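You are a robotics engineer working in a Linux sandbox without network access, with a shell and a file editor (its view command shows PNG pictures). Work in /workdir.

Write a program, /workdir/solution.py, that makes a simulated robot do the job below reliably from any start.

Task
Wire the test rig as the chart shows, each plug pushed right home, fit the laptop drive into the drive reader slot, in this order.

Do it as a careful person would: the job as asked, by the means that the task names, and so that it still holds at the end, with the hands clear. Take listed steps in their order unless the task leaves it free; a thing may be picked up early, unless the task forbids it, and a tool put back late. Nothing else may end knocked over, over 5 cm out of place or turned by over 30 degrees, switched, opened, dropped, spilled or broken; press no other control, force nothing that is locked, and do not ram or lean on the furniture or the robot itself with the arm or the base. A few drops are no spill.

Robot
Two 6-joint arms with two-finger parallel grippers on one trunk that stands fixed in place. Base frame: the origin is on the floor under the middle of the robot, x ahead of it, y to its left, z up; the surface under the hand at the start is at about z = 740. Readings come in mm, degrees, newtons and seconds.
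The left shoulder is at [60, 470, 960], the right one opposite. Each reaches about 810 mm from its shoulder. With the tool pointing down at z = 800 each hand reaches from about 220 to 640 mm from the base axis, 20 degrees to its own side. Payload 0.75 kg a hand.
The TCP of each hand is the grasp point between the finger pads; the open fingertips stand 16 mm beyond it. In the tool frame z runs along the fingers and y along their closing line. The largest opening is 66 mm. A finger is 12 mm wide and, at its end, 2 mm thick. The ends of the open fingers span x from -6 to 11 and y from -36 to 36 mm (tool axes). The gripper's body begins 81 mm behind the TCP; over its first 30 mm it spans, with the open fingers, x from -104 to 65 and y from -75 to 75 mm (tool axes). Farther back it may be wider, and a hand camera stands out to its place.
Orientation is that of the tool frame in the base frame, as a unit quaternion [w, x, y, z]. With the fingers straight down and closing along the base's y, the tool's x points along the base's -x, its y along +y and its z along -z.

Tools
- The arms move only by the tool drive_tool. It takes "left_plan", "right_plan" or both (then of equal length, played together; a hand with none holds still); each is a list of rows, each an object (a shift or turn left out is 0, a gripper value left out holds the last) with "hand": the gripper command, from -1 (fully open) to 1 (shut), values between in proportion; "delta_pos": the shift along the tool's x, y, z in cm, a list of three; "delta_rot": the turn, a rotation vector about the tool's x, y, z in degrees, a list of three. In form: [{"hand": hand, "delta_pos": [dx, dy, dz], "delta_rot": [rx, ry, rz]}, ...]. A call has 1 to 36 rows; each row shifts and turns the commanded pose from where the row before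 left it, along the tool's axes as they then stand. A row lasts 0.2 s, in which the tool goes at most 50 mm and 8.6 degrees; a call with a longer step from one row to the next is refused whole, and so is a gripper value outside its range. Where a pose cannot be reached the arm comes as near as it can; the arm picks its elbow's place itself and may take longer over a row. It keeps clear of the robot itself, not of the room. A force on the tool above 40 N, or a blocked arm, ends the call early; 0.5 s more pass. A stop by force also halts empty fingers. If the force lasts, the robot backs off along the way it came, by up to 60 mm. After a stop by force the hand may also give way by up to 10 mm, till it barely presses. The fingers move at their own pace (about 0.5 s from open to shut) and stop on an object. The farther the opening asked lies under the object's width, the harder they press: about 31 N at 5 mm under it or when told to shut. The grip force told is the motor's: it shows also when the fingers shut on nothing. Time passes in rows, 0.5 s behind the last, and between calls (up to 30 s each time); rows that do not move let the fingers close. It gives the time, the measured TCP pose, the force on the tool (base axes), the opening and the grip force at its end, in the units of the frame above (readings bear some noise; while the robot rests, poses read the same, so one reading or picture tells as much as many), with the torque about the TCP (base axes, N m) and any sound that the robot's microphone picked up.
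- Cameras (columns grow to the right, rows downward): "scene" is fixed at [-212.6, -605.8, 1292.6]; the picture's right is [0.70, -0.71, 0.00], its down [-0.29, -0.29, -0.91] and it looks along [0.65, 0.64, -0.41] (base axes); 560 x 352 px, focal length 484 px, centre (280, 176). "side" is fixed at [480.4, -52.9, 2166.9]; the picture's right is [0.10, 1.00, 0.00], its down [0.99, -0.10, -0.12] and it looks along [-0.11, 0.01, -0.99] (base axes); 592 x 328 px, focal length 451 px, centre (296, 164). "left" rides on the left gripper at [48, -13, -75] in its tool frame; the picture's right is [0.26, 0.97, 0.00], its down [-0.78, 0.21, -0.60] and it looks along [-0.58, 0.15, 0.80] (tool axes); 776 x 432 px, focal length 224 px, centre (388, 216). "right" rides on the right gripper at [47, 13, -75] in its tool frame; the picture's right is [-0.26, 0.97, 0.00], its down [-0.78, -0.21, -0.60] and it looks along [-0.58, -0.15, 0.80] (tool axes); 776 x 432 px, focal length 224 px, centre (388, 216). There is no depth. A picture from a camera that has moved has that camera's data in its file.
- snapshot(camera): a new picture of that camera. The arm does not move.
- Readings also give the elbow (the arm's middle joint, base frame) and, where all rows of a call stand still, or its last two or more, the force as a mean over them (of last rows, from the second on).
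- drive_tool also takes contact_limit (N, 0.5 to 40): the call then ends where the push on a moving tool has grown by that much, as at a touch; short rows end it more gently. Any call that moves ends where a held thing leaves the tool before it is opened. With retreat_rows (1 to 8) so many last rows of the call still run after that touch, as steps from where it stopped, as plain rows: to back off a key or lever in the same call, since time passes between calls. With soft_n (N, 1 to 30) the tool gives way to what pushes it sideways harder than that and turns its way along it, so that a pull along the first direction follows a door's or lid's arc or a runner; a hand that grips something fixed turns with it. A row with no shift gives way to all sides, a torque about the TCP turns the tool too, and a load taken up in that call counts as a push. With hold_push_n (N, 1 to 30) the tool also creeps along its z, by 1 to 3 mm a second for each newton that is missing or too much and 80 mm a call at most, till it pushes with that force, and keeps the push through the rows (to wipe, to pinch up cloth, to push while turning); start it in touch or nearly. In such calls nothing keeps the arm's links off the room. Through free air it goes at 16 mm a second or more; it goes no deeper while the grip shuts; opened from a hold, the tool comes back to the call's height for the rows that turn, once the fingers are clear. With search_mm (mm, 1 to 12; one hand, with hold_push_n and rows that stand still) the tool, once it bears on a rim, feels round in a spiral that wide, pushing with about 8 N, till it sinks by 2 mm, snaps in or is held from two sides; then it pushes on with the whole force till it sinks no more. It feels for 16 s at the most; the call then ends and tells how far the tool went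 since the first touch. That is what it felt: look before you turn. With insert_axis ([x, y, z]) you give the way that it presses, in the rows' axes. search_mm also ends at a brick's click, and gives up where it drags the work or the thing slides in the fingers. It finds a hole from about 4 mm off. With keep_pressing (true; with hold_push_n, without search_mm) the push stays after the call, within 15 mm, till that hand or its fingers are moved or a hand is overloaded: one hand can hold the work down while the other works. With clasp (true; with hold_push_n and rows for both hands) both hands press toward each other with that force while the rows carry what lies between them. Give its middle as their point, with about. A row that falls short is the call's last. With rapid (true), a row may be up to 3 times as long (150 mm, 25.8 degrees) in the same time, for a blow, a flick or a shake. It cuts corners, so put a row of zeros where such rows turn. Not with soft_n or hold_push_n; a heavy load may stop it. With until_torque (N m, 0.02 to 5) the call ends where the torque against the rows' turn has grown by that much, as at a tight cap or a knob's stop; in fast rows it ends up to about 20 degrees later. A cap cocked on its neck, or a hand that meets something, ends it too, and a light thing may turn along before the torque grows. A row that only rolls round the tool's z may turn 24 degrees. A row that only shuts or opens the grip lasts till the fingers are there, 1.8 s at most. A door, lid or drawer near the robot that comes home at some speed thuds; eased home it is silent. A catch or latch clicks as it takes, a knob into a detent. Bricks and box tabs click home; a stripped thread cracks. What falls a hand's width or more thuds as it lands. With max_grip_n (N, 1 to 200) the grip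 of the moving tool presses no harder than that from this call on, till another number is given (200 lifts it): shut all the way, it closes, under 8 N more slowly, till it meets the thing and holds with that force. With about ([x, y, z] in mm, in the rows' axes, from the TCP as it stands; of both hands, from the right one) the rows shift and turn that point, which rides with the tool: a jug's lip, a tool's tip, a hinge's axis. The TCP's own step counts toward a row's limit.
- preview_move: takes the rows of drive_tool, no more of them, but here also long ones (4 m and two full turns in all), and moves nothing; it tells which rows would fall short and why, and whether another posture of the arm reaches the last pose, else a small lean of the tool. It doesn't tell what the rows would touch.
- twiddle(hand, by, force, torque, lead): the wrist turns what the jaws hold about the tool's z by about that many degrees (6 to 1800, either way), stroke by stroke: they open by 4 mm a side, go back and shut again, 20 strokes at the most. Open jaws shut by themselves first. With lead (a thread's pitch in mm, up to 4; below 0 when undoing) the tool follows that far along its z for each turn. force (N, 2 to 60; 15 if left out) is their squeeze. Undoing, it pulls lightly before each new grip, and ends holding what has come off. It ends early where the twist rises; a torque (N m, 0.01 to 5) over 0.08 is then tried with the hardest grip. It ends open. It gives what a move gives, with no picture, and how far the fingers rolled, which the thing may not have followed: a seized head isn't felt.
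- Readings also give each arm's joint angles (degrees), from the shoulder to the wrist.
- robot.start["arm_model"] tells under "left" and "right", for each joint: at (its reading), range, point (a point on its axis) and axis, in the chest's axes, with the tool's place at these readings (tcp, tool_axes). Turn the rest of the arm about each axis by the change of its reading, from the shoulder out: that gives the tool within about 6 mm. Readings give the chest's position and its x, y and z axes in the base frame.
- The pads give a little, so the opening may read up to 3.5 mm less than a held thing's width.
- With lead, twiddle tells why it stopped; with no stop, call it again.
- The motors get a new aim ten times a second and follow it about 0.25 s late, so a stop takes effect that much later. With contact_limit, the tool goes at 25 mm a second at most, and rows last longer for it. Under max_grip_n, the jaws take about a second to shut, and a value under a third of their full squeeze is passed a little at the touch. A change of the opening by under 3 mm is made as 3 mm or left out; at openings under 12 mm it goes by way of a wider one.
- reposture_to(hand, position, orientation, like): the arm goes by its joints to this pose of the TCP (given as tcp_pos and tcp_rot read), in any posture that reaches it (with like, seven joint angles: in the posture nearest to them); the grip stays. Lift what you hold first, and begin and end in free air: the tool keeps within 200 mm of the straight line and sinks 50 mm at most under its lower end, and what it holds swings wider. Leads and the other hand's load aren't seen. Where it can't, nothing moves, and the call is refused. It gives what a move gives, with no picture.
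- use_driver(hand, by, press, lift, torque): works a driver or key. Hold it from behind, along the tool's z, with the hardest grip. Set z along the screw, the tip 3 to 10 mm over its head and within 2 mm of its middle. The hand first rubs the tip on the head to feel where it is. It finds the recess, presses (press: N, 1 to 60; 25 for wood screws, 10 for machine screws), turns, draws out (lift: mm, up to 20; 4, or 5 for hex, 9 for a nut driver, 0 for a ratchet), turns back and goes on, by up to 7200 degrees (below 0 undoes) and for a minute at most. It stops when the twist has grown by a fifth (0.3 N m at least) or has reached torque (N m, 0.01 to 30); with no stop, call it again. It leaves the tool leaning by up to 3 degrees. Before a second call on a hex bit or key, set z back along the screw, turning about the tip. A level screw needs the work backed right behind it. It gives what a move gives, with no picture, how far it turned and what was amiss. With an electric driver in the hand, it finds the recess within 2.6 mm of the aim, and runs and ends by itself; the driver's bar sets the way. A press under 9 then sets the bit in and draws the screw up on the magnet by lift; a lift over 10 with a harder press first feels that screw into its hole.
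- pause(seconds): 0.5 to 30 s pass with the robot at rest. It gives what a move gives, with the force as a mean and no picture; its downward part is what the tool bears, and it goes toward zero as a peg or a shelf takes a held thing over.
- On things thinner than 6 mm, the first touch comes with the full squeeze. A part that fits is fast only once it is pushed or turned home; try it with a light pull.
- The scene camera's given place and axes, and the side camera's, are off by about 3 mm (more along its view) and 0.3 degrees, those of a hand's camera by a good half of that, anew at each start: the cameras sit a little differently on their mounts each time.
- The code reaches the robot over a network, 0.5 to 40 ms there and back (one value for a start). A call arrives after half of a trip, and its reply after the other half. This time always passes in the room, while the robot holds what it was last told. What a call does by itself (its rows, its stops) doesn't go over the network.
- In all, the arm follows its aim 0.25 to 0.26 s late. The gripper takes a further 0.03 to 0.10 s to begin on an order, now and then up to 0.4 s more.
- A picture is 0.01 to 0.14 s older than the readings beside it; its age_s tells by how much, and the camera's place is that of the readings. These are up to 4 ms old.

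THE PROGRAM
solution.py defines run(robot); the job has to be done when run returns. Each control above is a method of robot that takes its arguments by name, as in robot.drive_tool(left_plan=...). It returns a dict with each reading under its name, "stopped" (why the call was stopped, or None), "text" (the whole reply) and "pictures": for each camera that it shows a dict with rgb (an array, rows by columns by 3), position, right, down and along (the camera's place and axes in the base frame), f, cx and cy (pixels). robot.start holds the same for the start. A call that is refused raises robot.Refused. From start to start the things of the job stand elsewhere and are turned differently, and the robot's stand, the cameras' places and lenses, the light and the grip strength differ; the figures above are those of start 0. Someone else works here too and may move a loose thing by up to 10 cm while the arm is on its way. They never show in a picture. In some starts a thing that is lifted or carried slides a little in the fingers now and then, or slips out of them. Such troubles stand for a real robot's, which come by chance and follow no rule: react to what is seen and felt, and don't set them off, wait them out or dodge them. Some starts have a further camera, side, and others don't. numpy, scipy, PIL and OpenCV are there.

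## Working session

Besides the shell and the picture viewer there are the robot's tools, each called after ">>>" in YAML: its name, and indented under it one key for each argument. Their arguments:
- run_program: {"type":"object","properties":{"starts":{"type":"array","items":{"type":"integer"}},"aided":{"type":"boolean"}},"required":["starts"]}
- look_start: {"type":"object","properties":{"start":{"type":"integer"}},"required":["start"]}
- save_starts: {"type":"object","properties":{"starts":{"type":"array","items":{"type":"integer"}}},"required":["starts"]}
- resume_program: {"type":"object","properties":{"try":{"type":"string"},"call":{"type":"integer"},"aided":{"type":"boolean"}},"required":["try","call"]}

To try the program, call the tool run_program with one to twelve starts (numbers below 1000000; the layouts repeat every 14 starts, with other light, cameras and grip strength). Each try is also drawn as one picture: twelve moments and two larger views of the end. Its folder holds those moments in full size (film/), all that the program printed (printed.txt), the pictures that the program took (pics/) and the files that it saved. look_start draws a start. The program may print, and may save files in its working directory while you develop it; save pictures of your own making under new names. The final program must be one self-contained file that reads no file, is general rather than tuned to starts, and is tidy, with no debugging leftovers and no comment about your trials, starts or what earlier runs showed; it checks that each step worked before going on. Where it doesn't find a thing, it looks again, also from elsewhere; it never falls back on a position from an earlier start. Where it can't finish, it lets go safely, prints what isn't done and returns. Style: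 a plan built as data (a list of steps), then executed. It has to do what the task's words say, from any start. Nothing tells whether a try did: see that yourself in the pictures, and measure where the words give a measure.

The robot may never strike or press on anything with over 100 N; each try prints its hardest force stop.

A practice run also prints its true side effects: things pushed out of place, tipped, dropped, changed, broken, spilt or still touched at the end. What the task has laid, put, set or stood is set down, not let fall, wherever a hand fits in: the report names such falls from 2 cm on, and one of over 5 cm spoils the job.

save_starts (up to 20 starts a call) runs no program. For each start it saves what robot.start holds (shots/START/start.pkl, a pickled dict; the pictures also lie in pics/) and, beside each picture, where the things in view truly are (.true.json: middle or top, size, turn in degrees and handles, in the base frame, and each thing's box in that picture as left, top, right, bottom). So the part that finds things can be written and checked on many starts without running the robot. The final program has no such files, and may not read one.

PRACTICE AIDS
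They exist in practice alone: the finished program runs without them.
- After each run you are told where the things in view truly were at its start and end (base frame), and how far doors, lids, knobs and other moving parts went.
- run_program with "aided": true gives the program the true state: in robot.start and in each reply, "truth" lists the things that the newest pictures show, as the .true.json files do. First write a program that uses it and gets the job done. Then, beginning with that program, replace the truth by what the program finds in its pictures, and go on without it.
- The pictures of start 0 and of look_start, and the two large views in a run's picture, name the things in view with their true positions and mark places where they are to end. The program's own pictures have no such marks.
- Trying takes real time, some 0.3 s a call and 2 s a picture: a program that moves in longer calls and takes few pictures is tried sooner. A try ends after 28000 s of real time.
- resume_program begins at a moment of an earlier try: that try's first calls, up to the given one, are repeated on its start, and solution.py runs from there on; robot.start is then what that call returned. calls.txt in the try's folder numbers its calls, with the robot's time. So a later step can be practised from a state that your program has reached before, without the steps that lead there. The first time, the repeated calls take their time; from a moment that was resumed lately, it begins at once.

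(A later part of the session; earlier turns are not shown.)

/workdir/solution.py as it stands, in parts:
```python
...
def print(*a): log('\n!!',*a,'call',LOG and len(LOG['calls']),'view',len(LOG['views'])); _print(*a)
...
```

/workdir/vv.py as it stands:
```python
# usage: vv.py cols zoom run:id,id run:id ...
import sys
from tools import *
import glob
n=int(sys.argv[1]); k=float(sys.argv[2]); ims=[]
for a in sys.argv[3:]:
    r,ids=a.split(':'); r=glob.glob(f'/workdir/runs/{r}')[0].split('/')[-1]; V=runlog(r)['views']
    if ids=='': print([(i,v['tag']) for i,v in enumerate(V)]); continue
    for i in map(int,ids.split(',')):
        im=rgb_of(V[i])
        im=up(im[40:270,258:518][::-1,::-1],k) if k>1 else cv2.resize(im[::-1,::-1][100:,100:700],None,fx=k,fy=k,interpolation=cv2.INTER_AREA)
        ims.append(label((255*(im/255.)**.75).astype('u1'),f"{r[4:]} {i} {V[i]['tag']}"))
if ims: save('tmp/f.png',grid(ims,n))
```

```bash
cd /workdir && sed -n 1,400p src/f_job.py
```

```text
# ------------------------------------------------------------------------------------------------ the job

CHART = {"black": [("monitor", "VIDEO"), ("test computer", "VIDEO")],
         "red": [("power unit", "19 V"), ("test computer", "DC IN")],
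         "blue": [("test computer", "USB 3"), ("drive reader", "DATA")],
         "green": [("test computer", "LAN"), ("router", "LAN")]}
COLOUR = {name: colour for colour, names in CHART.items() for name in names}
TWIN = {name: twin for names in CHART.values() for name, twin in (names, names[::-1])}
HAND_BODY = np.array([point for xs, ys, zs in (((-15, 20), range(-75, 76, 10), (-81, -100)),
                                               ((35, 65), (-35, 0, 35), (-68, -110)),
                                               ((-104, -70), (-20, 20), (-106,)))
                      for point in itertools.product(xs, ys, zs)], float)
CARRY_Z = 65.0
DRIVE_HOLD = Pose(hand_axes(0, 90), [0, 0, 40])
PLUG_OFFSETS = [(0, 0, 0), (0, 0, 0), (0, 0, -1.4), (0, 0, 1.2), (0, 1, -0.7), (0, -1, -0.7)]
DRIVE_OFFSETS = [(0, 0, 0), (0, 0, 0), (-1.5, 0, 0), (1.5, 0, 0), (0, -2, 0), (0, 2, 0), (0, 0, 0)]
PUSHES = [(6, 0, 0), (10, 0, 0), (14, 0, 0), (18, 0, 0),
          *((push, *rock) for push in (22, 25) for rock in ((0, 0), (3, 0), (-3, 0), (0, 3), (0, -3))), (30, 0, 0)]

Grasp = namedtuple("Grasp", "arm hold")
Tow = namedtuple("Tow", "arm tool width shift place")  # the lead is gripped where it has this width


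@dataclass
class Held:
    """What a hand holds: a plug, or else the drive."""

    arm: Arm
    plug: Plug | None
    hold: Pose  # the tool in the thing's frame, as it was meant to grip
    pose: Pose  # the thing in the tool's frame, as it was last measured
    opening: float

    @property
    def now(self):
        return self.arm.tool @ self.pose


def socket_pose(name):
    return Pose(p=[0, SOCKETS[name].y, SOCKET_Z])


def plug_hold(plug, lean, depth):
    """The tool's pose in a plug's frame: the fingertips so far behind its front, and just off the bench."""
    axes = hand_axes(lean)
    middle, heel = axes @ [np.mean(TIP_X), 0, TIP_Z], axes @ [TIP_X[1], 0, TIP_Z]
    return Pose(axes, [-depth - middle[0], 0, 1.2 - plug.height / 2 - heel[2]])


def overview(y):
    return Pose(hand_axes(15), [-140, y, 190])


def trailing(pose, handle, shift):
    """Where a plug ends up when its cable is taken at a point and towed by this shift."""
    length, front = norm(pose.p - handle), pose.p
    for point in np.linspace(handle, handle + shift, 8):
        front = point + length * unit(front - point)
    return Pose(turn(EZ * heading(front - handle - shift)), front)


def hazard(name, lying, wired):
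    """How badly a loose plug is covered by the leads that hang from these sockets.

    A lead that is wired at both ends counts most: if it is caught and lifted, it pulls its own plugs out.
    """
    x, y, _ = PLUGS[COLOUR[name]].middle(lying)
    if TWIN[name] in wired:
        y = np.clip(y, SOCKETS[TWIN[name]].y - 160, SOCKETS[TWIN[name]].y + 160)
    total = 0.0
    for other in wired:
        closed = TWIN[other] in wired
        beneath = np.exp(-((y - SOCKETS[other].y) / 30) ** 2) * np.interp(x, [-140, -75, -50], [0.7, 1, 5])
        total += beneath * (1 + 3 * closed) + 4 * (closed and SOCKETS[other].y < y < SOCKETS[TWIN[other]].y)
    return total


class Job:
    """The robot at the rig, with what it knows of the plugs and the drive."""

    def __init__(self, robot):
        self.robot, fronts = robot, Fronts()
        self.left, self.right = Arm(robot, "left", fronts), Arm(robot, "right", fronts)
        self.at_work = set()  # the arms that are not parked
        self.loose = {colour: [] for colour in CHART}  # where plugs were seen lying
        self.wired = set()  # the sockets that have their plugs
        self.reseated = set()
        self.attempts = Counter()
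        self.missed = {}  # for a socket, where its plug lay when it could not be gripped
        self.cost = 0  # dbg
        self.unsure = None  # a socket whose plug left the fingers during the push
        self.bench = None  # the newest view of the bench
        self.drive = None  # where the drive was seen standing
        self.fitted = False
        self.holding = None

    # ------------------------------------------------------------------------------------------ getting about

    def move(self, arm, *targets, **options):
        arm.go(*targets, **options)
        if arm.stopped:
            raise Trouble(arm.stopped)

    def rise(self, arm, height):
        """The way up from where the tool is, a little away from the fronts."""
        tool = arm.tool
        return [tool.moved([-8, 0, height - tool.p[2]])] if tool.p[2] < height - 5 else []

    def travel(self, arm, target, **options):
        """Take an empty hand to a pose, over the top of everything, after the other has made room."""
        for other in self.at_work - {arm}:
            self.park(other)
        self.at_work.add(arm)
        height = 135.0 if min(arm.tool.p[1], target.p[1]) < -90 else 85.0
        over = [target.moved(EZ * (height - target.p[2]))] if target.p[2] < height - 5 else []
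        self.move(arm, *self.rise(arm, height), *over, target, **options)

    def park(self, arm):
        self.move(arm, *self.rise(arm, 140), Pose(hand_axes(35), [-130, arm.middle + arm.sign * 330, 230]))
        self.at_work.discard(arm)

    def nearest_arm(self, y):
        return self.left if y > self.left.middle else self.right

    def clearance(self, tool, opening):
        """How far the hand stays from the devices, the wired plugs and the drive."""
        fingers = np.linspace(FINGER[0][:2], FINGER[0][3:5], 12).reshape(-1, 3)
        fingers = np.vstack([fingers, *FINGER[1:]]) + EY * opening / 2
        points = tool(np.vstack([fingers, fingers * [1, -1, 1], HAND_BODY]))
        boxes = [(Pose(), (0, device.right, 0), (90, device.left, device.top)) for device in DEVICES.values()]
        boxes.append((Pose(), (42, DEVICES["monitor"].right - 5, 0), (90, DEVICES["monitor"].left + 5, 150)))
        for name in self.wired:
            half = PLUGS[COLOUR[name]].width / 2
            boxes.append((socket_pose(name), (-42, -half, -SOCKET_Z), (0, half, 6)))
        if self.drive:
            boxes.append((self.drive, -DRIVE_SIZE / 2 - 8, DRIVE_SIZE / 2 + 5))
            boxes.append((self.drive, (-27, -48, -55), (27, 48, -26)))
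        return min(np.maximum(low - frame.inv(points), frame.inv(points) - high).max(1).min()
                   for frame, low, high in boxes)

    def carry(self, *places, **options):
        """Take the held thing through these poses of its own."""
        held = self.holding
        held.arm.go(*(place @ held.pose.inv for place in places), **options)
        self.check_grip()
        if held.arm.stopped:
            raise Trouble(held.arm.stopped)

    def check_grip(self):
        if self.holding.arm.opening < self.holding.opening - 2:
            self.holding = None
            raise Trouble("it slipped out of the fingers")

    def release(self):
        """Open the fingers and take the hand up and back."""
        held, self.holding = self.holding, None
        held.arm.open_to(held.opening + (12 if held.plug else 24))
        ways = ([-8, 0, 25], [-20, 0, 55]) if held.plug else ([0, 0, 45], [-20, 0, 65])
        self.move(held.arm, *(held.arm.tool.moved(way) for way in ways))

    # ------------------------------------------------------------------------------------------------ looking

    def calibrate(self):
        """Let each arm measure its camera against its fingers, and itself against the fronts."""
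        for arm in (self.left, self.right):
            self.move(arm, Pose(hand_axes(72), [-110, arm.middle + arm.sign * 230, 330]), opening=66)
        for arm in (self.right, self.left):
            for lean in (64, 80, 56):
                if arm.find_fingers():
                    break
                self.move(arm, Pose(hand_axes(lean), arm.tool.p))
            for lean, y, z in ((50, 230, 130), (40, 160, 150), (50, 290, 150), (45, 200, 110)):
                self.travel(arm, Pose(hand_axes(lean), [-80, arm.middle + arm.sign * y, z]))
                if arm.look().located:
                    break
            else:
                raise Trouble("the devices' fronts were not found")
            self.travel(arm, Pose(hand_axes(35), [-80, arm.middle + arm.sign * 100, 90]))
            arm.look()

    def look_down(self, y, arm):
        """Look at the bench around this y and note the loose plugs there. Gives their poses."""
        arm = arm if arm.reaches(overview(y)) else self.nearest_arm(y)
        self.travel(arm, overview(y), opening=66)
        self.bench = view = arm.look()
        seen = []
        for colour, plug in PLUGS.items():
            sockets = [SOCKETS[name].y for name in CHART[colour]]
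            low, high = max(y - 160, min(sockets) - 200), min(y + 160, max(sockets) + 260)
            wired = [view.project(plug.middle(socket_pose(name))) for name in self.wired.intersection(CHART[colour])]
            if len(wired) < 2 and low < high:
                fresh = [level(pose, plug.height / 2) for pose in plug.find(view)
                         if pose.p[0] < 0 and low < pose.p[1] < high
                         and all(norm(view.project(plug.middle(pose)) - pixel) > 14 for pixel in wired)]
                stale = [old for old in self.loose[colour] if all(norm(old.p - new.p) > 25 for new in fresh)]
                self.loose[colour] = (fresh + sorted(stale, key=lambda old: -abs(old.p[1] - y)))[:2 - len(wired)]
                seen += fresh
        return seen

    def survey(self):
        """Look along the bench for all the plugs and the drive."""
        for y in (500, 400, 290, 170, 50, -70):
            self.look_down(y, self.nearest_arm(y))
        log("survey", {COLOUR[n] + str(SOCKETS[n].y): r1(p.p[:2], 0) + [round(heading(p.R[:, 0]))] for n, p in self.pairing().items()})  # dbg
        self.seek_drive()

    def pairing(self):
        """For each open socket, where its plug lies; for one that has not been seen, where to look first."""
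        pairs = {}
        for colour, names in CHART.items():
            names = [name for name in names if name not in self.wired]
            poses = self.loose[colour] + [socket_pose(name).moved([-100, 0, 0]) for name in names]
            pairs.update(zip(names, sorted(poses[:len(names)], key=lambda pose: -pose.p[1])))
        return pairs

    def relay_y(self, name, lying):
        """The y nearest to a plug from which the arm that serves its socket takes it with ease."""
        arm = self.nearest_arm(SOCKETS[name].y)
        past = min(60, abs(SOCKETS[name].y - arm.middle) + 20)
        return arm.middle + arm.sign * max(arm.sign * (lying.p[1] - arm.middle), past)

    def next_plug(self, begun):
        """The socket and plug to go on with: the one begun, or else so that few must be fetched from under a lead."""
        pairs = self.pairing()
        if begun in pairs:
            return begun, pairs[begun]
        relays = {name: Pose(p=[-70, self.relay_y(name, lying), 0]) for name, lying in pairs.items()}

        @cache
        def cost(name, wired):
            after, far = wired | {name}, abs(relays[name].p[1] - pairs[name].p[1]) > 100
            return (hazard(name, pairs[name], wired) + far * hazard(name, relays[name], wired)
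                    + min((cost(other, after) for other in pairs if other not in after), default=0))

        name = min(pairs, key=lambda name: cost(name, frozenset(self.wired)) + 0.4 * self.attempts[name]
                   + 0.05 * (self.nearest_arm(SOCKETS[name].y) not in self.at_work))
        self.cost = hazard(name, pairs[name], self.wired), cost(name, frozenset(self.wired))  # dbg
        return name, pairs[name]

    def seek_plug(self, begun):
        """Look where the next plug should lie, then ever farther aside. Gives its socket, and its pose or None."""
        for aside in (0, 20, -60, 70, -140, 140, -230, 230):
            name, lying = self.next_plug(begun)
            seen = self.look_down(np.clip(lying.p[1] + aside, -150, 560), self.nearest_arm(SOCKETS[name].y))
            name, lying = self.next_plug(begun)
            if lying in seen:
                return name, lying
        return name, None

    # ------------------------------------------------------------------------------------------ taking a plug

    def choose_grasp(self, name, lying, goal):
        """The arm and hold that reach the plug and its goal with the most room, or None."""
        plug, options = PLUGS[COLOUR[name]], []
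        for arm, lean, depth in itertools.product((self.left, self.right), (25, 15, 35, 6), (13, 10, 17)):
            hold = plug_hold(plug, lean, depth)
            room = min(self.clearance(place @ hold, plug.width + 9) for place in (lying, goal))
            cost = abs(lean - 24) / 10 + abs(depth - 13) / 4 + 1.5 * max(3 - room, 0)
            if room > -1:
                options.append((cost - arm.sign * (goal.p[1] - arm.middle) / 1000, Grasp(arm, hold)))
        for bend, (cost, (arm, hold)) in itertools.product((48, 36), sorted(options, key=lambda option: option[0])):
            if all(arm.reaches((place @ hold).moved(EZ * up), least)
                   for place, least in ((lying, bend), (goal, 48)) for up in (0, 50)):
                log(" grasp", arm.side, "cost %.1f" % cost, r1(hold.p), round(np.degrees(np.arcsin(hold.R[0, 2]))), bend)  # dbg
                return Grasp(arm, hold)
        return None

    def close_on(self, arm, target, least, most):
        """Lower the open fingers to a pose and shut them. Tells whether they hold a thing of a width in this range."""
        self.move(arm, target.moved(EZ * 3), pace=5)
        if arm.tool.p[2] > target.p[2] + 8:
            log(" landed", r1(arm.tool.minus(target)))  # dbg
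            return False
        arm.settle(target.p, care=(0.4, 0.6, 1), within=0.7, tries=3)
        log(" down", r1(arm.tool.minus(target)), end="")  # dbg
        if arm.tool.p[2] > target.p[2] + 4.5:
            return False
        arm.open_to(0)
        log(" grip", arm.opening, end="")  # dbg
        return least < arm.opening < most

    def pick_plug(self, name, lying, arm, hold):
        """Grip a plug; the fingers come down shut and then spread, to push cables aside. Gives a view from above."""
        plug = PLUGS[COLOUR[name]]

        def grip_pose(seen):
            """The tool's pose for the plug, tilted as that is if there is room."""
            tools = plug.resting(seen) @ hold, level(seen, lying.p[2]) @ hold
            return max(tools, key=lambda tool: min(self.clearance(tool, plug.width + 9), 2))

        self.missed[name] = lying
        self.travel(arm, (lying @ hold).moved([-5, 0, 50]), opening=plug.width + 25)
        above = arm.look()
        sight = max((plug.measure(above, lying, (3, 3, up, 3, 4 * up, 4)) for up in (0.5, 2.0)),
                    key=lambda sight: round(sight.quality, 1))
        log(" above", r1((lying.inv @ sight.pose).minus(Pose())), "%.2f" % sight.quality)  # dbg
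        if sight.quality < 0.6:
            raise Trouble(f"a {COLOUR[name]} plug is not where it was")
        if self.attempts[name] < 4 and plug.is_covered(above, sight.pose):
            raise Trouble(f"a cable lies across a {COLOUR[name]} plug")
        arm.open_to(0)
        self.move(arm, grip_pose(sight.pose).moved(EZ * (plug.height + 3)), pace=10)
        arm.open_to(plug.width + 13)
        sight = plug.measure(arm.look(), sight.pose, (2, 2, 0.5, 3, 2, 4))
        log(" near", r1((lying.inv @ sight.pose).minus(Pose())), "%.2f" % sight.quality)  # dbg
        if sight.quality < 0.5:
            raise Trouble(f"a {COLOUR[name]} plug has moved")
        if not self.close_on(arm, grip_pose(sight.pose), plug.width - 2.2, plug.width + 0.6):
            raise Trouble(f"something lay in the way beside a {COLOUR[name]} plug")
        del self.missed[name]
        self.loose[COLOUR[name]] = [pose for pose in self.loose[COLOUR[name]] if norm(pose.p - lying.p) > 10]
        along, _, up, _, pitch, _ = (hold @ arm.tool.inv @ sight.pose).minus(Pose())
        self.holding = Held(arm, plug, hold, hold.inv @ Pose(turn(EY * pitch), [along, 0, up]), arm.opening)
        log()  # dbg
        return above

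    def crowding(self, plug, others, place):
        """How bad a place on the bench is for taking a plug from."""
        around = place(lattice(range(-45, 12, 3), np.linspace(-1, 1, 15) * (plug.width / 2 + 12), [-2]))
        room = self.clearance(place @ plug_hold(plug, 20, 13), plug.width + 13)
        return (5 * self.bench.sample(others, self.bench.project(around)).mean() + max(6 - room, 0) / 6
                + (heading(place.R[:, 0]) / 130) ** 2 + max(abs(place.p[0] + 80) - 45, 0) / 30)

    def bare_places(self, plug, y, asides):
        """Places to lay a plug at this y or so far aside, the best first."""
        others = other_leads(self.bench, plug)
        places = [Pose(p=[x, y + aside, plug.height / 2]) for aside in asides for x in (-85, -70, -100, -55, -115)]
        return sorted(places, key=lambda place: self.crowding(plug, others, place) + abs(place.p[1] - y) / 80)

    def tows(self, name, lying, handles):
        """The ways to tow a plug elsewhere by one of these handles, the best first."""
        plug, view, options = PLUGS[COLOUR[name]], self.bench, []
        others, chance = other_leads(view, plug), np.random.default_rng(self.attempts[name])
        anchor = socket_pose(TWIN[name])(-EX * (plug.length + 10))
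        for handle, width in handles:
            beside = handle(lattice(range(-8, 9, 2), np.linspace(-1, 1, 11) * (width / 2 + 7), [-2]))
            grip_cost = norm(handle.p - lying.p) / 300 + 0.2 * (width == plug.width)
            grip_cost += 0.1 * self.attempts[name] * chance.random()
            slack = CABLE_LENGTH + 25 - norm(handle.p - lying.p) if TWIN[name] in self.wired else np.inf
            for way, far in itertools.product(range(0, 360, 30), (30, 55)):
                shift = turn(EZ * way) @ EX * far
                place = lying.moved(shift) if width == plug.width else trailing(lying, handle.p, shift)
                end, pulled = handle.p + shift, width == plug.width or shift @ (lying.p - handle.p) < 0
                if pulled and norm(place.p - lying.p) > 20 and -165 < end[0] < -20 and norm(end - anchor) < slack:
                    met = view.sample(others, view.project(np.linspace(beside, beside + shift, 8))).mean(1)
                    cost = self.crowding(plug, others, place) + (far + abs(place.p[1] - SOCKETS[name].y)) / 500
                    options.append((grip_cost + 6 * met[0] + 10 * met.max() + cost, handle, width, shift, place))
        for _, handle, width, shift, place in sorted(options, key=lambda option: option[0]):
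            for way, lean in itertools.product((0, 180), (8, 22)):
                tool = handle @ Pose(turn(EZ * way)) @ plug_hold(plug, lean, 0)
                arm, ends = self.nearest_arm(handle.p[1]), (tool, tool.moved(shift))
                if abs(heading(-tool.R[:, 0])) < 100 and all(
                        self.clearance(end, width + 8) > 2 and arm.reaches(end, 36) for end in ends):
                    yield Tow(arm, tool, width, shift, place)
                    break

    def tow(self, plug, way):
        """Grip a plug's lead and drag it over the bench."""
        arm, tool, width, shift, _ = way
        log(" tow", arm.side, r1(tool.p[:2]), width, round(heading(-tool.R[:, 0])), r1(shift), "to", r1(_.p[:2]), round(heading(_.R[:, 0])))  # dbg
        self.travel(arm, tool.moved(EZ * (plug.height + 5)), opening=0)
        arm.open_to(width + 8)
        arm.look()
        arm.settle(tool.p + EZ * (plug.height + 5), care=(1, 1, 0.3))
        if self.close_on(arm, tool, 1.5, width + 3):
            self.move(arm, arm.tool.moved(shift + EZ), pace=8)
        arm.open_to(width + 8)
        self.move(arm, arm.tool.moved(EZ * 25), pace=8)
        log()  # dbg

    def tow_clear(self, name, lying):
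        """Take a crowded plug's lead wherever the fingers fit beside it, and tow the plug to a better spot."""
        plug = PLUGS[COLOUR[name]]
        tows = list(itertools.islice(self.tows(name, lying, plug.handles(self.bench, lying)), 20))
        self.missed.pop(name, None)
        if not tows:
            return self.fetch_lost(name)
        helpful = (tow for tow in tows if self.choose_grasp(name, tow.place, socket_pose(name)))
        self.tow(plug, next(helpful, tows[0]))

    def fetch_lost(self, name):
        """Follow a lead from its wired plug to an end that is hidden or out of reach, and tow that into the open."""
        plug, twin = PLUGS[COLOUR[name]], socket_pose(TWIN[name])
        for share in (0.5, 0.9, 0.1, -0.4) if TWIN[name] in self.wired else ():
            y = twin.p[1] + share * (SOCKETS[name].y - twin.p[1])
            self.look_down(y, self.nearest_arm(y))
            trail = plug.follow(self.bench, twin)
            log(" trail", len(trail), r1(trail[-1].p) if trail else "", "view", len(LOG["views"]) - 1)  # dbg
            if len(trail) > 28:
                lying = trail[-1] @ Pose(turn(EZ * 180), -EX * plug.length)
                handles = [(handle, 3 * CABLE_WIDTH) for handle in trail[-16:-7]]  # wide, as the cable may be arched
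                if tow := next((tow for tow in self.tows(name, lying, handles) if norm(tow.shift) > 40), None):
                    return self.tow(plug, tow)
        self.attempts[name] += 2
        raise Trouble(f"a {COLOUR[name]} plug was not found within reach")

    def draw_out(self, view):
        """If this view shows a cable across the gripped plug's nose or boot, slide the plug from under it."""
        held, plug = self.holding, self.holding.plug
        others, side = other_leads(view, plug), plug.width / 2 + 2
```

```bash
cd /workdir && sed -n 400,800p src/f_job.py; python vv.py 1 1 032_start90: | tr ',' '\n' | tail -30 | tr '\n' ' '
```

```text
        others, side = other_leads(view, plug), plug.width / 2 + 2

        def crossed(xs, ys, zs):
            pixels = view.project(held.now(lattice(xs, ys, zs)))
            return ((view.sample(others, pixels) > 0.5) & (view.on_plane(pixels, 2, 0.0)[:, 0] < 0)).sum() > 7

        def barred(distance):
            return crossed(np.arange(-4, plug.nose + distance + 6, 2), (-side, side), range(0, 25, 3))

        if barred(0):
            distances = (-30, -20)
        elif crossed(np.arange(-35, 0, 1.5) - plug.length, (-3, 0, 3), [0]):
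            distances = [distance for distance in (40, 30, 20, 10) if not barred(distance)]
        else:
            return
        for distance in distances:
            shift = level(held.now, 0).R @ [distance, 0, 3]
            tool, nose = held.arm.tool.moved(shift), held.now(EX * plug.nose) + shift
            if nose[0] < -12 and self.clearance(tool, plug.width) > 3 and held.arm.reaches(tool):
                log(" draw out", distance)  # dbg
                return self.carry(held.now.moved(shift), pace=8)

    def check_hold(self):
        """Measure how the plug sits in the fingers. Tells whether that is as it was thought to."""
        self.check_grip()
        held, expected, view = self.holding, self.holding.now, self.holding.arm.look()
        view.free &= cv2.dilate(other_leads(view, held.plug, PLUGS["black"]), np.ones((3, 3))) < 0.5
        measure = partial(held.plug.measure, view, spread=(3, 0.4, 2, 0.7, 8, 0.7), least_seen=0.4)
        sight = measure(expected)
        if sight.quality < 0.8:
            meant = held.arm.tool @ held.hold.inv
            slid = best_sight(measure, (swung(meant, held.hold(EZ * 10), EX * along, EY * pitch)
                                        for along in (0, 8, -8) for pitch in (0, -18, 15, -36)), 0.95)
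            log("  first %.2f wide %.2f" % (sight.quality, slid.quality), end="")  # dbg
            sight = slid if slid.quality > sight.quality + 0.12 else sight
        pose = sight.pose.moved(0.6 * unit(sight.pose.p - view.pose.p))
        change = pose.minus(expected)
        log("  hold %.2f" % sight.quality, r1((expected.inv @ pose).minus(Pose())), "" if view.located else "NL", end="")  # dbg
        if sight.quality > 0.6:
            held.pose = held.arm.tool.inv @ pose
        if not (sight.quality > 0.6 and norm(change[:3]) < 2 and norm(change[3:]) < 3): log(" SLID", end="")  # dbg
        return sight.quality > 0.6 and norm(change[:3]) < 2 and norm(change[3:]) < 3

    def bring_over(self, place):
        """Lift the held plug clear of the cables and take it over a place, with the hand as for a level plug."""
        held = self.holding
        self.carry(held.now.moved([-8, 0, CARRY_Z - held.now.p[2]]), level(place, CARRY_Z) @ held.hold @ held.pose)

    def lay_down(self, place):
        """Set the held plug down on the bench."""
        held = self.holding
        self.bring_over(place)
        self.carry(place.moved(EZ) @ held.hold @ held.pose, pace=12)
        self.release()

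    def relay(self, name, lying):
        """Lay a plug where an arm can take it on to its socket. Tells whether any arm could do so."""
        plug, y = PLUGS[COLOUR[name]], self.relay_y(name, lying)
        if not self.choose_grasp(name, lying, lying):
            return False
        self.look_down(y, self.nearest_arm(lying.p[1]))
        for place in self.bare_places(plug, y, -self.nearest_arm(y).sign * np.arange(0, 73, 12)):
            grasp = self.choose_grasp(name, lying, place)
            if grasp and self.choose_grasp(name, place, socket_pose(name)):
                log(" hand over", r1(place.p))  # dbg
                self.draw_out(self.pick_plug(name, lying, *grasp))
                self.lay_down(place)
                self.loose[COLOUR[name]].append(place)
                return True
        return False

    # ------------------------------------------------------------------------------------------------- wiring

    def line_up(self, aim):
        """Bring the held plug's nose to the socket's mouth. Tells whether the plug kept its seat in the fingers."""
        held = self.holding
        arm, plug, home = held.arm, held.plug, aim @ held.pose.inv
        pitch = turn_of((held.hold @ held.pose).R)[1]
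        if not -32 < pitch < 17 or self.clearance(home, plug.width) < -1 or not arm.reaches(home, 40):
            raise Trouble("a plug has slid too far in the fingers")
        self.carry(aim.moved([-40 - plug.nose, 0, 6]), aim.moved([-24 - plug.nose, 0, 2]))
        if not self.check_hold():
            return False
        for x in (-14, -9, -5, -2, 1.5):
            nose = held.pose(EX * plug.nose)
            arm.shift(aim([x, 0, 0.1 * max(-x - 5, 0)]) - arm.tool(nose), nose, (0.3, 1, 1), free=x < 0)
            if x == -9 and not self.check_hold():
                return False
            if x == -2: log("\n  at", r1(aim.p[1:] - [round(aim.p[1] / 1e9), 38]), r1(arm.tool(nose) - aim.p), r1(turn_of((arm.tool @ held.pose).R)), end="")  # dbg
        log(" >", r1(arm.tool(nose) - aim.p), end="")  # dbg
        return True

    def push_home(self, aim):
        """Press the lined-up plug ever harder, rocking it if it binds. Tells whether it snapped home."""
        arm, plug = self.holding.arm, self.holding.plug
        nose, depths = self.holding.pose(EX * plug.nose), []
        for push in PUSHES:
            arm.press(np.array(push, float), nose)
            depths.append(arm.tool(nose)[0])
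            home = "snap" in arm.heard and depths[-1] > plug.nose - 4
            log("", push[0], r1(arm.tool(nose) - aim.p), round(norm(arm.force)), arm.heard, "STOP" if arm.stopped else "", end="")  # dbg
            on_rim = push[0] >= 14 and depths[-1] < 4 and depths[-1] - depths[0] < 0.15 * push[0] - 1.5
            if home or on_rim or arm.stopped:
                break
        for force in (24, 0.1) if home else (0.1,):
            arm.press(EX * force, nose)
            log(" +", r1(arm.tool(nose)[0]), end="")  # dbg
        log()  # dbg
        self.check_grip()
        if not home:
            self.carry(aim.moved([-20 - plug.nose, 0, 0]), pace=4)
        return home

    def plug_in(self, name):
        """Put the held plug into this socket and let go of it."""
        for offset in PLUG_OFFSETS:
            aim = socket_pose(name).moved(offset)
            if not any(self.line_up(aim) for _ in range(5)):
                raise Trouble(f"a {COLOUR[name]} plug does not sit still in the fingers")
            self.unsure = name
            home, self.unsure = self.push_home(aim), None
            if home:
                self.wired.add(name)
                return self.release()
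        raise Trouble(f"a {COLOUR[name]} plug would not go in")

    def is_blocked(self, name, lying):
        """Whether a plug had better be moved before it is picked up: it was missed here, or lies under a lead."""
        if name in self.missed and norm(self.missed[name].p - lying.p) < 20:
            return True
        return self.attempts[name] < 3 and PLUGS[COLOUR[name]].is_covered(self.bench, lying)

    def wire_next(self):
        """Put one more plug into the socket that the chart names, unless one that slipped has got home after all."""
        name, self.unsure = self.unsure, None
        if name and self.plug_at(name):
            return self.wired.add(name)
        if len(self.wired) == len(COLOUR):
            return
        for _ in range(4):
            name, lying = self.seek_plug(name)
            log("==", COLOUR[name], SOCKETS[name].y, lying and (r1(lying.p[:2]), round(heading(lying.R[:, 0]))), "t=%d" % self.robot.t, "hazard", r1(self.cost), "view", len(LOG["views"]) - 1)  # dbg
            self.attempts[name] += 1
            if not lying:
                self.fetch_lost(name)
            elif self.is_blocked(name, lying):
                self.tow_clear(name, lying)
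            elif grasp := self.choose_grasp(name, lying, socket_pose(name)):
                self.draw_out(self.pick_plug(name, lying, *grasp))
                self.bring_over(socket_pose(name).moved(-EX * 65))
                return self.plug_in(name)
            elif not self.relay(name, lying):
                self.tow_clear(name, lying)
        raise Trouble(f"no arm gets a {COLOUR[name]} plug to its socket")

    def plug_at(self, name):
        """The pose of the plug in this socket, or None. Unless it is seen to be home, it is viewed from three sides."""
        plug, socket, sights = PLUGS[COLOUR[name]], socket_pose(name), []
        arm = self.nearest_arm(socket.p[1])
        guesses = [swung(socket, EX * plug.nose / 2, -EX * out, (0, pitch, yaw))
                   for out in (0, 7) for pitch, yaw in ((0, 0), (0, 12), (0, -12), (-12, 0))]
        for lean, x, aside in ((10, -45, 0), (0, -35, 25 * arm.sign), (15, -70, 50 * arm.sign)):
            self.travel(arm, Pose(hand_axes(lean), socket.p + [x, aside, 100]), opening=66)
            view = arm.look()
            view.free &= view.on_plane(np.moveaxis(np.indices(view.free.shape)[::-1], 0, 2), 0, 0.0)[..., 2] < 12
            measure = partial(plug.measure, view, spread=(3, 0.7, 0.7, 1, 2, 1.5))
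            sight = measure(socket)
            log("check", COLOUR[name], socket.p[1], r1(sight.pose.minus(socket)), "%.2f" % sight.quality, view.located)  # dbg
            if sight.quality > 0.5 and plug.misfit(sight.pose, socket) < 1:
                return sight.pose
            sights.append(best_sight(measure, guesses, 0.8))
            log(" wide", r1(sights[-1].pose.minus(socket)), "%.2f" % sights[-1].quality)  # dbg
        pose, quality = max(sights, key=lambda sight: sight.quality)
        return pose if quality > 0.55 else None

    def reseat(self, name, pose):
        """Draw out a plug that is not right home, and put it in again."""
        self.wired.discard(name)
        self.reseated.add(name)
        lying = level(pose, SOCKET_Z)
        log("== reseat", COLOUR[name], SOCKETS[name].y)  # dbg
        grasp = self.choose_grasp(name, lying, socket_pose(name))
        self.attempts[name] += 1
        if not grasp:
            raise Trouble(f"a loose {COLOUR[name]} plug is out of reach")
        self.pick_plug(name, lying, *grasp)
        self.carry(self.holding.now.moved(-EX * 25), pace=4)
        self.plug_in(name)

    def check_wiring(self):
        """Look at every socket, and mend what has come loose, until all plugs are home."""
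        for _ in range(4):
            poses = {name: self.plug_at(name) for name in sorted(COLOUR, key=lambda name: -SOCKETS[name].y)}
            self.wired = {name for name in poses if poses[name]}
            askew = [name for name in poses if poses[name] and
                     PLUGS[COLOUR[name]].misfit(poses[name], socket_pose(name)) > (1.8 if name in self.reseated else 1)]
            if len(self.wired) == len(COLOUR) and not askew:
                return
            for name in askew:
                self.reseat(name, poses[name])
            while len(self.wired) < len(COLOUR):
                self.wire_next()
        raise Trouble("plugs keep coming loose")

    # ---------------------------------------------------------------------------------------------- the drive

    def seek_drive(self):
        """Find the drive, standing in its holder."""
        for x, y, yaw in ((-150, -160, -15), (-160, -100, -35), (-140, -240, 0), (-120, -40, -50), (-190, -200, -10)):
            self.travel(self.right, Pose(hand_axes(15, yaw), [x, y, 200]), opening=66)
            sight = find_drive(self.right.look(), STANDING_Z, np.arange(-210, 40, 3.0),
                               np.arange(-340, -50, 3.0), range(-110, 61, 10))
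            if sight:
                self.drive = level(sight.pose, STANDING_Z)
                return
        raise Trouble("the drive was not found")

    def watch_slot(self):
        """Bring the left camera to where it sees the label of a drive in or over the slot."""
        places = [Pose(hand_axes(48, heading(SEATED.p - [-100, y, 0])), [-100, y, 150]) for y in range(100, 221, 20)]
        place = next(filter(self.left.reaches, places), places[-1])
        self.at_work.add(self.left)
        self.move(self.left, *self.rise(self.left, 140), place, opening=66)

    def drive_in_slot(self):
        """The pose of the drive, if the left camera sees it upright in the slot."""
        view = self.left.look()
        sight = best_sight(lambda guess: measure_drive(view, guess, (0.5, 3, 3, 3, 0.7, 0.7), lowest=-20),
                           (SEATED.moved(EZ * up) for up in (0, 8, 16)), 0.8)
        log(" in slot", r1(sight.pose.minus(SEATED)), "%.2f" % sight.quality, view.located)  # dbg
        return sight.pose if sight.quality > 0.7 else None

    def pick_drive(self):
        """Grip the drive by its top edge and lift it clear."""
        arm = self.right
        for place, spread in ((Pose(hand_axes(10, 45), [-45, 5, 100]), (3, 3, 0.5, 0.7, 0.7, 3)),
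                              (DRIVE_HOLD.moved(EZ * 45), (1.5, 1.5, 0.4, 0.5, 0.5, 1.5))):
            self.move(arm, self.drive @ place, opening=40)
            sight = measure_drive(arm.look(), self.drive, spread, lowest=-15)
            log(" drive", r1((self.drive.inv @ sight.pose).minus(Pose())), "%.2f" % sight.quality)  # dbg
            if sight.quality < 0.55:
                raise Trouble("the drive is not where it was")
            self.drive = level(sight.pose, self.drive.p[2])
        self.move(arm, self.drive @ DRIVE_HOLD, pace=8)
        arm.settle((self.drive @ DRIVE_HOLD).p)
        arm.open_to(0)
        log(" grip", arm.opening)  # dbg
        if not -2.5 < arm.opening - DRIVE_SIZE[0] < 0.6:
            raise Trouble("the fingers did not close on the drive")
        _, along, up = (DRIVE_HOLD @ arm.tool.inv @ self.drive).p
        self.holding = Held(arm, None, DRIVE_HOLD, DRIVE_HOLD.inv @ Pose(p=[0, along, up]), arm.opening)
        self.carry(self.drive.moved(EZ * 35), pace=6)
        self.carry(level(self.drive, SEATED.p[2] + SLOT_DEPTH + 30))

    def check_drive_hold(self):
        """Measure the held drive with the left camera. Tells whether it sits in the fingers as it was thought to."""
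        self.check_grip()
        held, expected, view = self.holding, self.holding.now, self.left.look()
        guesses = (swung(expected, held.pose.inv(EZ * 8), -EZ * down, EX * roll)
                   for down in (0, 10) for roll in (0, 12, -12, 25, -25))
        sight = best_sight(lambda guess: measure_drive(view, guess, (0.3, 4, 4, 5, 0.3, 0.3)), guesses, 0.8)
        log(" held", r1((expected.inv @ sight.pose).minus(Pose())), "%.2f" % sight.quality, view.located)  # dbg
        if sight.quality > 0.6:
            held.pose = held.arm.tool.inv @ sight.pose
        return norm(held.now(DRIVE_FOOT) - expected(DRIVE_FOOT)) < 1.5

    def lower_drive(self, rest):
        """Lower the held drive from just over a slot to its floor. Tells whether it got there."""
        arm, foot = self.holding.arm, self.holding.pose(DRIVE_FOOT)
        for z in (SLOT_DEPTH + 7, SLOT_DEPTH + 3, SLOT_DEPTH - 3, SLOT_DEPTH - 10, 2):
            arm.shift(rest(DRIVE_FOOT + EZ * z) - arm.tool(foot), foot, (1, 1, 0.3), free=z > SLOT_DEPTH)
            log("", r1(arm.tool(foot) - rest(DRIVE_FOOT)), end="")  # dbg
            if arm.stopped or z < SLOT_DEPTH and self.holding.now.p[2] > rest.p[2] + z + 7:
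                return False
        for force in (8, 16, 0.1):
            arm.press(-EZ * force, foot)
            log("", force, r1(arm.tool(foot) - rest(DRIVE_FOOT)), arm.heard, end="")  # dbg
        self.check_grip()
        return self.holding.now.p[2] < rest.p[2] + 6

    def insert_drive(self):
        """Put the held drive into the reader's slot and let go of it."""
        self.carry(SEATED.moved(EZ * (SLOT_DEPTH + 30)))
        self.check_drive_hold()
        for offset in DRIVE_OFFSETS:
            aim = SEATED.moved(offset)
            for _ in range(4):
                self.carry(aim.moved(EZ * (SLOT_DEPTH + 20)), aim.moved(EZ * (SLOT_DEPTH + 12)))
                if self.check_drive_hold():
                    break
            if self.lower_drive(aim):
                return self.release()
            self.carry(self.holding.now.moved(EZ * 25), pace=6)
        raise Trouble("the drive would not go into the slot")

    def fit_drive(self):
        """Take the drive from where it stands and push it down into the reader's slot, until it is seen seated."""
        for _ in range(4):
            self.watch_slot()
            self.drive = self.drive_in_slot()
            self.fitted = bool(self.drive) and self.drive.p[2] < SEATED.p[2] + 2.5
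            if self.fitted:
                return
            if not self.drive:
                self.seek_drive()
                self.watch_slot()
            self.pick_drive()
            self.insert_drive()
        raise Trouble("the drive does not stay seated")

    # ------------------------------------------------------------------------------------------- after trouble

    def put_back(self):
        """Set down what is held: a plug on the bench, the drive where it was taken from."""
        if self.holding.plug:
            asides = self.holding.arm.sign * np.array([0, 15, 30])
            return self.lay_down(self.bare_places(self.holding.plug, self.holding.now.p[1], asides)[0])
        height = SEATED.p[2] + SLOT_DEPTH + 30
        self.carry(self.holding.now.moved(EZ * (height - self.holding.now.p[2])), level(self.drive, height))
        self.carry(self.drive.moved(EZ * (SLOT_DEPTH + 14)))
        self.lower_drive(self.drive)
        self.release()

    def let_go(self):
        """Set down what is held, open the fingers and take the hands up."""
        if self.holding:
            with suppress(Trouble, self.robot.Refused):
                self.put_back()
        self.holding = None
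        for arm in self.at_work:
            with suppress(Trouble, self.robot.Refused):
                arm.open_to(max(arm.opening + 8, 20))
                arm.go(arm.tool.moved([-10, 0, max(100 - arm.tool.p[2], 30)]))

    def clear_hands(self):
        for arm in list(self.at_work):
            self.park(arm)

    def undone(self):
        wiring = [f"the {colour} lead in the {device}'s {label} socket"
                  for (device, label), colour in COLOUR.items() if (device, label) not in self.wired]
        return wiring + ["the drive in the reader's slot"] * (not self.fitted)


# ----------------------------------------------------------------------------------------------- the plan

Step = namedtuple("Step", "aim action tries vital")


def make_plan(job):
    """The steps of the job, in their order. What a step that is not vital leaves undone, a later one makes up for."""
    return [Step("the arms' calibration", job.calibrate, 2, True),
            Step("the survey of the bench", job.survey, 2, False),
            *(Step(f"plug {count + 1} of {len(COLOUR)}", job.wire_next, 4, False) for count in range(len(COLOUR))),
            Step("the check of the wiring", job.check_wiring, 5, True),
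            Step("the fitting of the drive", job.fit_drive, 4, True)]


def execute(job, plan):
    """Do the steps in turn, trying again after trouble, until a vital one fails."""
    for step in plan:
        for _ in range(step.tries):
            try:
                step.action()
                break
            except (Trouble, job.robot.Refused) as trouble:
                print(f"Trouble with {step.aim}: {trouble}")
                job.let_go()
        else:
            if step.vital:
                return print("Not done:", step.aim)


def run(robot):
    job = Job(robot)
    execute(job, make_plan(job))
    execute(job, [Step("the hands' retreat", job.clear_hands, 2, True)])
    for part in job.undone():
        print("Not done:", part)
    log("wired", len(job.wired), "t", robot.t)  # dbg
 (57  'plug_at')  (58  'plug_at')  (59  'plug_at')  (60  'plug_at')  (61  'plug_at')  (62  'plug_at')  (63  'plug_at')  (64  'plug_at')  (65  'drive_in_slot')  (66  'seek_drive')  (67  'pick_drive')  (68  'pick_drive')  (69  'check_drive_hold')  (70  'check_drive_hold')  (71  'drive_in_slot')] 
```

```bash
cd /workdir && grep -a "^check" runs/032_start90/log.txt; python vv.py 4 1.5 032_start90:57,58,59,60,61,62,63,64; python sm.py 032 | grep -a '#####'
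```

```text
check black 440.0 [-0.8, -0.5, 0.4, -0.9, 1.4, 0.4] 0.89 True
check red 329.0 [1.5, -0.1, 0.1, -0.0, 0.3, 0.3] 0.80 True
check black 264.0 [-0.6, 0.4, -0.0, 0.2, -0.3, -0.5] 0.89 True
check red 222.0 [1.3, 0.0, 0.0, -0.0, 0.3, -0.7] 0.80 True
check blue 138.0 [-0.4, -0.3, 0.3, 1.0, 1.0, -0.1] 0.90 True
check green 96.0 [-0.8, -0.4, 0.0, 0.5, 0.5, 1.2] 0.78 True
check blue 0.0 [-0.5, -0.1, 0.3, 0.8, 0.8, -0.1] 0.83 True
check green -96.0 [-0.5, 0.2, 0.1, 1.0, 0.5, -0.8] 0.82 True
##### 032_start115 gre96 blu0 blu0 blu138 gre-96 red222 bla264 red329 red329 red329 bla440 bla440 resred | drive grips 1 lowerings 1 ['[0.1,-1.7,0.0,0.0,-0.1,0.8] 1.00'] ['wired 8 t 799.7']
##### 032_start129 gre96 blu0 gre-96 red222 bla264 red329 red329 bla440 gre96 blu138 | drive grips 1 lowerings 2 ['[0.0,-1.8,0.2,-0.1,-0.1,0.2] 1.00'] ['wired 8 t 643.0']
##### 032_start73 gre96 blu0 blu0 blu138 gre-96 red222 bla264 red329 red329 red329 bla440 | drive grips 1 lowerings 1 ['[-0.0,-2.0,0.4,-0.2,-0.2,-0.0] 1.00'] ['wired 8 t 610.4']
##### 032_start87 gre96 blu0 blu0 blu138 gre-96 red222 bla264 red329 red329 bla440 | drive grips 1 lowerings 1 ['[0.0,-2.5,0.1,-0.1,-0.1,0.4] 1.00'] ['wired 8 t 616.4']
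##### 032_start88 blu0 gre96 gre96 blu138 gre-96 red222 red329 bla264 bla440 | drive grips 1 lowerings 1 ['[0.0,-1.9,0.3,-0.1,-0.1,0.2] 1.00'] ['wired 8 t 571.5']
##### 032_start89 gre-96 blu0 gre96 blu138 red222 bla264 red329 bla440 | drive grips 1 lowerings 1 ['[-0.0,-2.5,0.2,-0.1,-0.1,0.1] 1.00'] ['wired 8 t 538.0']
##### 032_start90 gre-96 blu0 gre96 red329 bla264 red222 bla440 blu138 | drive grips 1 lowerings 1 ['[0.1,-1.2,0.0,-0.0,-0.1,0.6] 1.00'] ['wired 8 t 578.1']
##### 032_start91 blu0 gre96 gre-96 blu138 red222 bla264 red329 bla440 | drive grips 1 lowerings 3 ['[0.0,-1.6,-0.1,0.0,-0.0,0.3] 1.00'] ['wired 8 t 570.5']
##### 032_start92 blu138 gre96 blu0 gre-96 red329 red222 bla264 bla440 | drive grips 1 lowerings 1 ['[-0.1,-2.5,0.3,-0.1,-0.1,-0.1] 1.00'] ['wired 8 t 558.6']
##### 032_start93 red329 bla264 bla440 red222 blu138 gre96 blu0 gre-96 | drive grips 1 lowerings 1 ['[0.0,-0.5,0.4,-0.2,-0.1,0.2] 1.00'] ['wired 8 t 563.6']
##### 032_start94 gre-96 blu0 gre96 blu138 red222 bla264 red329 bla440 | drive grips 1 lowerings 1 ['[-0.0,-1.6,0.1,-0.1,-0.1,0.0] 1.00'] ['wired 8 t 543.0']
##### 032_start97 gre96 blu0 blu0 gre-96 blu138 red222 red329 bla264 bla440 | drive grips 1 lowerings 2 ['[-0.0,-1.9,0.3,-0.1,-0.1,-0.0] 1.00'] ['wired 8 t 609.3']
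```

View /workdir/tmp/f.png

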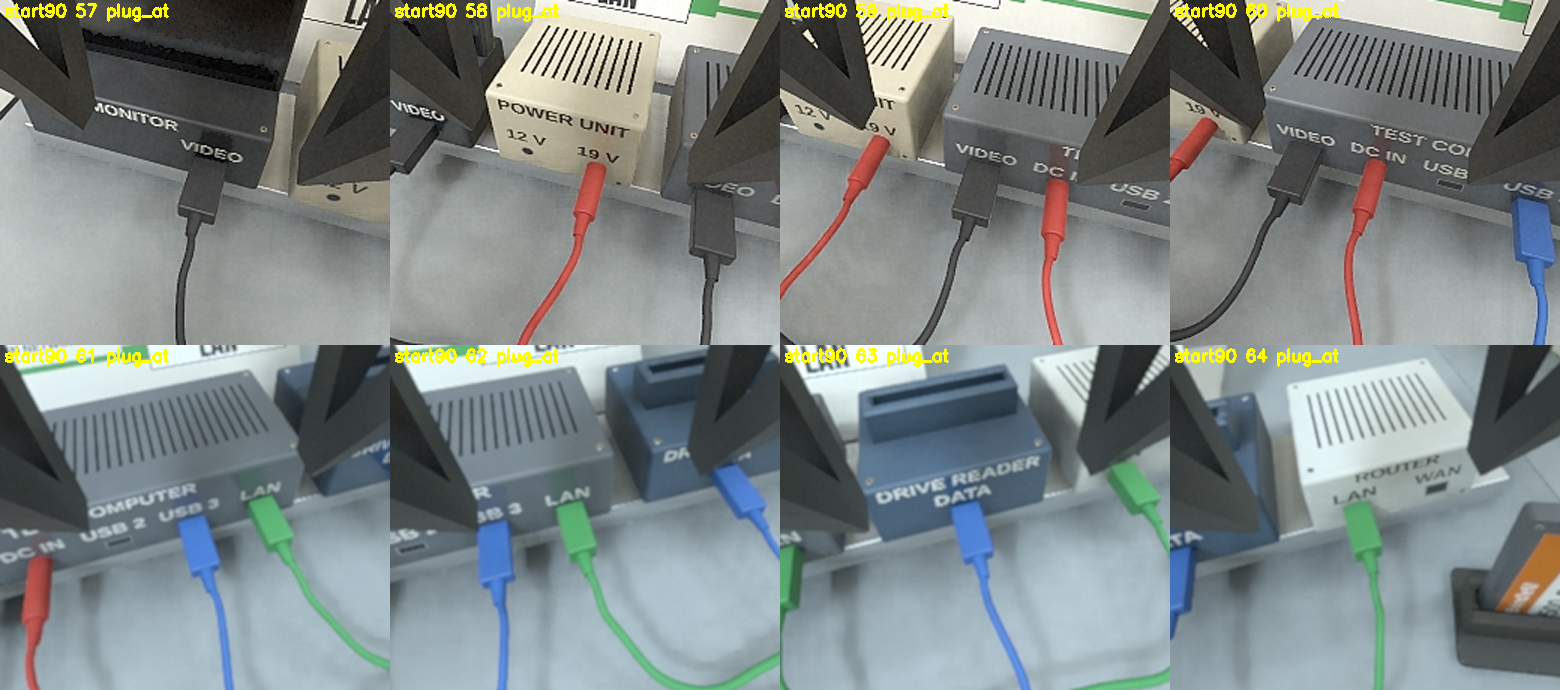

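```bash
cd /workdir && cat build.py; cat src/y_dbg.txt; cat sm.py | head -60
cat > src/u_stress.txt <<'EOF'


_hazard, _noise, _rng = hazard, {}, np.random.default_rng()


def hazard(name, lying, wired):
    key = (name, frozenset(wired))
    if key not in _noise:
        _noise[key] = _rng.random() * 4.0
    return _hazard(name, lying, wired) + _noise[key]
EOF
python build.py src/y_dbg.txt src/u_stress.txt && python -c "import solution; print('ok')" && tail -15 solution.py
```

```text
import glob,sys
s=''.join(open(f).read() for f in sorted(glob.glob('/workdir/src/[a-y]_*.py'))).replace('@INK@',open('/workdir/src/ink.txt').read())
open('/workdir/core.py','w').write(s)
if len(sys.argv)>1:
    t=(s+''.join(open(f).read() for f in sys.argv[1:])).rstrip()+'\n'
    compile(t,'solution.py','exec'); open('/workdir/solution.py','w').write(t)
import pickle, time
LOG=dict(views=[],moves=[],notes=[],calls=[])
def r1(v,n=1): return np.round(v,n).tolist()
class Spy:
    def __init__(s,robot):
        s.r=robot; s.start=robot.start; s.Refused=robot.Refused; s.truth={}; s.calls=0; s.see(robot.start); s.tag=None; s.t=0
    def see(s,r):
        if r.get('truth'): s.last_truth=r['truth']
    def __getattr__(s,n):
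        f=getattr(s.r,n)
        def g(**kw):
            r=f(**kw); s.calls+=1; s.see(r); s.last=r; s.t=r.get('t',s.t); LOG['calls'].append((n,kw,{k:v for k,v in r.items() if k not in('pictures','truth')},s.tag)); return r
        return g
_snap=Arm.snapshot
def snapshot(self):
    v=_snap(self); p=self.robot.last['pictures'][self.side]
    d=dict(png=cv2.imencode('.png',p['rgb'])[1],f=p['f'],cx=p['cx'],cy=p['cy'],side=self.side,tag=self.robot.tag,call=self.robot.calls,q=self.q.copy(),opening=self.opening,prior=(v.pose.R,v.pose.p),truth=self.robot.last.get('truth'),state0=self.state.copy(),cover0=self.cover.copy(),given=p['position'],mount=(self.mount(self.state).R,self.mount(self.state).p),pose=(v.pose.R,v.pose.p),located=False)
    LOG['views'].append(d); v.log=d; return v
Arm.snapshot=snapshot
_look=Arm.look
def look(self,*a,**k):
    import sys; fr=sys._getframe(1); nm=fr.f_locals.get('name'); self.robot.tag=(COLOUR[nm]+(' near' if 'above' in fr.f_locals else ' above')) if fr.f_code.co_name=='pick_plug' else {'look_down':'down','tow_clear':'tow'}.get(fr.f_code.co_name,fr.f_code.co_name)
    v=_look(self,*a,**k); v.log.update(pose=(v.pose.R,v.pose.p),located=v.located,state=self.state.copy(),doubt=v.doubt,tool=(self.tool.R,self.tool.p))
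    if v.located: v.log.update(surprise=v.surprise,raw=(v.raw.R,v.raw.p),cover=v.cover,matches=len(v.matches))
    return v
Arm.look=look
def record(self,before,q,planned,ways): LOG['moves'].append(dict(side=self.side,before=before,want=q,planned=planned,ways=ways,got=self.q.copy(),stopped=self.stopped,call=self.robot.calls,tag=self.robot.tag))
Arm.record=record
def dump(robot):
    LOG['start']={k:v for k,v in robot.start.items() if k!='pictures'}
    pickle.dump(LOG,open('log.pkl','wb'))
def say(v): print('  look',v.log['tag'],len(LOG['views'])-1,'doubt %.1f'%v.doubt,(len(v.matches),r1(v.surprise)) if v.located else 'NOT LOCATED')
def to_base(arm,p): return arm.rig(arm.state)(p)
_log=open('log.txt','w'); _print=print
def log(*a,**k): _print(*a,**k,file=_log,flush=True)
def print(*a): log('\n!!',*a,'call',LOG and len(LOG['calls']),'view',len(LOG['views'])); _print(*a)
_run=run
def run(robot):
    robot=Spy(robot)
    try: _run(robot)
    finally: dump(robot)
# condensed logs: only the attempts in which something was unusual
import sys,re,glob
for f in sorted(sum((glob.glob(f'/workdir/runs/{a}*/log.txt') for a in sys.argv[1:] if a!='-a'),[])):
    t=open(f).read().replace(', ',',')
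    head,*parts=re.split(r'\n(?===)',t)
    order=[]; out=[]
    for p in parts:
        m=re.match(r'== (\w+) (\S+)',p); order.append(m.group(1)[:3]+m.group(2))
        keep=[]
        for l in p.split('\n'):
            if l.startswith('  at'):
                pts=re.findall(r' (\d+) \[([-\d.]+),([-\d.]+),([-\d.]+)\] (\d+)',l)
                mm=re.search(r'> (\[.*?\])',l)
                l=(l[:l.index('>')] if '>' in l else l)+(mm.group(1) if mm else '')+' '+' '.join(f'{p[1]}/{p[4]}' for p in pts)+(' snap' if 'snap' in l else ' NOSNAP')+(' STOP' if 'STOP' in l else '')
            if l.startswith('check') and float(l.split()[-2])>.6: continue
            if l.strip(): keep.append(l)
        main=[l for l in keep if not l.startswith(('check',' wide',' in slot',' drive',' held',' grip',' [','wired'))]
        odd=any(w in p for w in ('!!','NOSNAP','STOP',' tow',' hand over',' landed','reseat')) or any('NOSNAP' in l for l in keep) or '-a' in sys.argv
        if odd: out+=main
        out+=[l for l in keep if l.startswith(('check',' wide'))]
    dr=t[t.find('\n in slot'):] if '\n in slot' in t else ''
    print('#####',f.split('/')[-2],' '.join(order),'| drive grips',dr.count(' grip'),'lowerings',dr.count('\n [')+dr.count(' [0')*0,re.findall(r'in slot (\S+ \S+)',dr)[-1:],re.findall(r'wired.*',t))
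    for l in out: print(l[:330])
ok
_run=run
def run(robot):
    robot=Spy(robot)
    try: _run(robot)
    finally: dump(robot)


_hazard, _noise, _rng = hazard, {}, np.random.default_rng()


def hazard(name, lying, wired):
    key = (name, frozenset(wired))
    if key not in _noise:
        _noise[key] = _rng.random() * 4.0
    return _hazard(name, lying, wired) + _noise[key]
```

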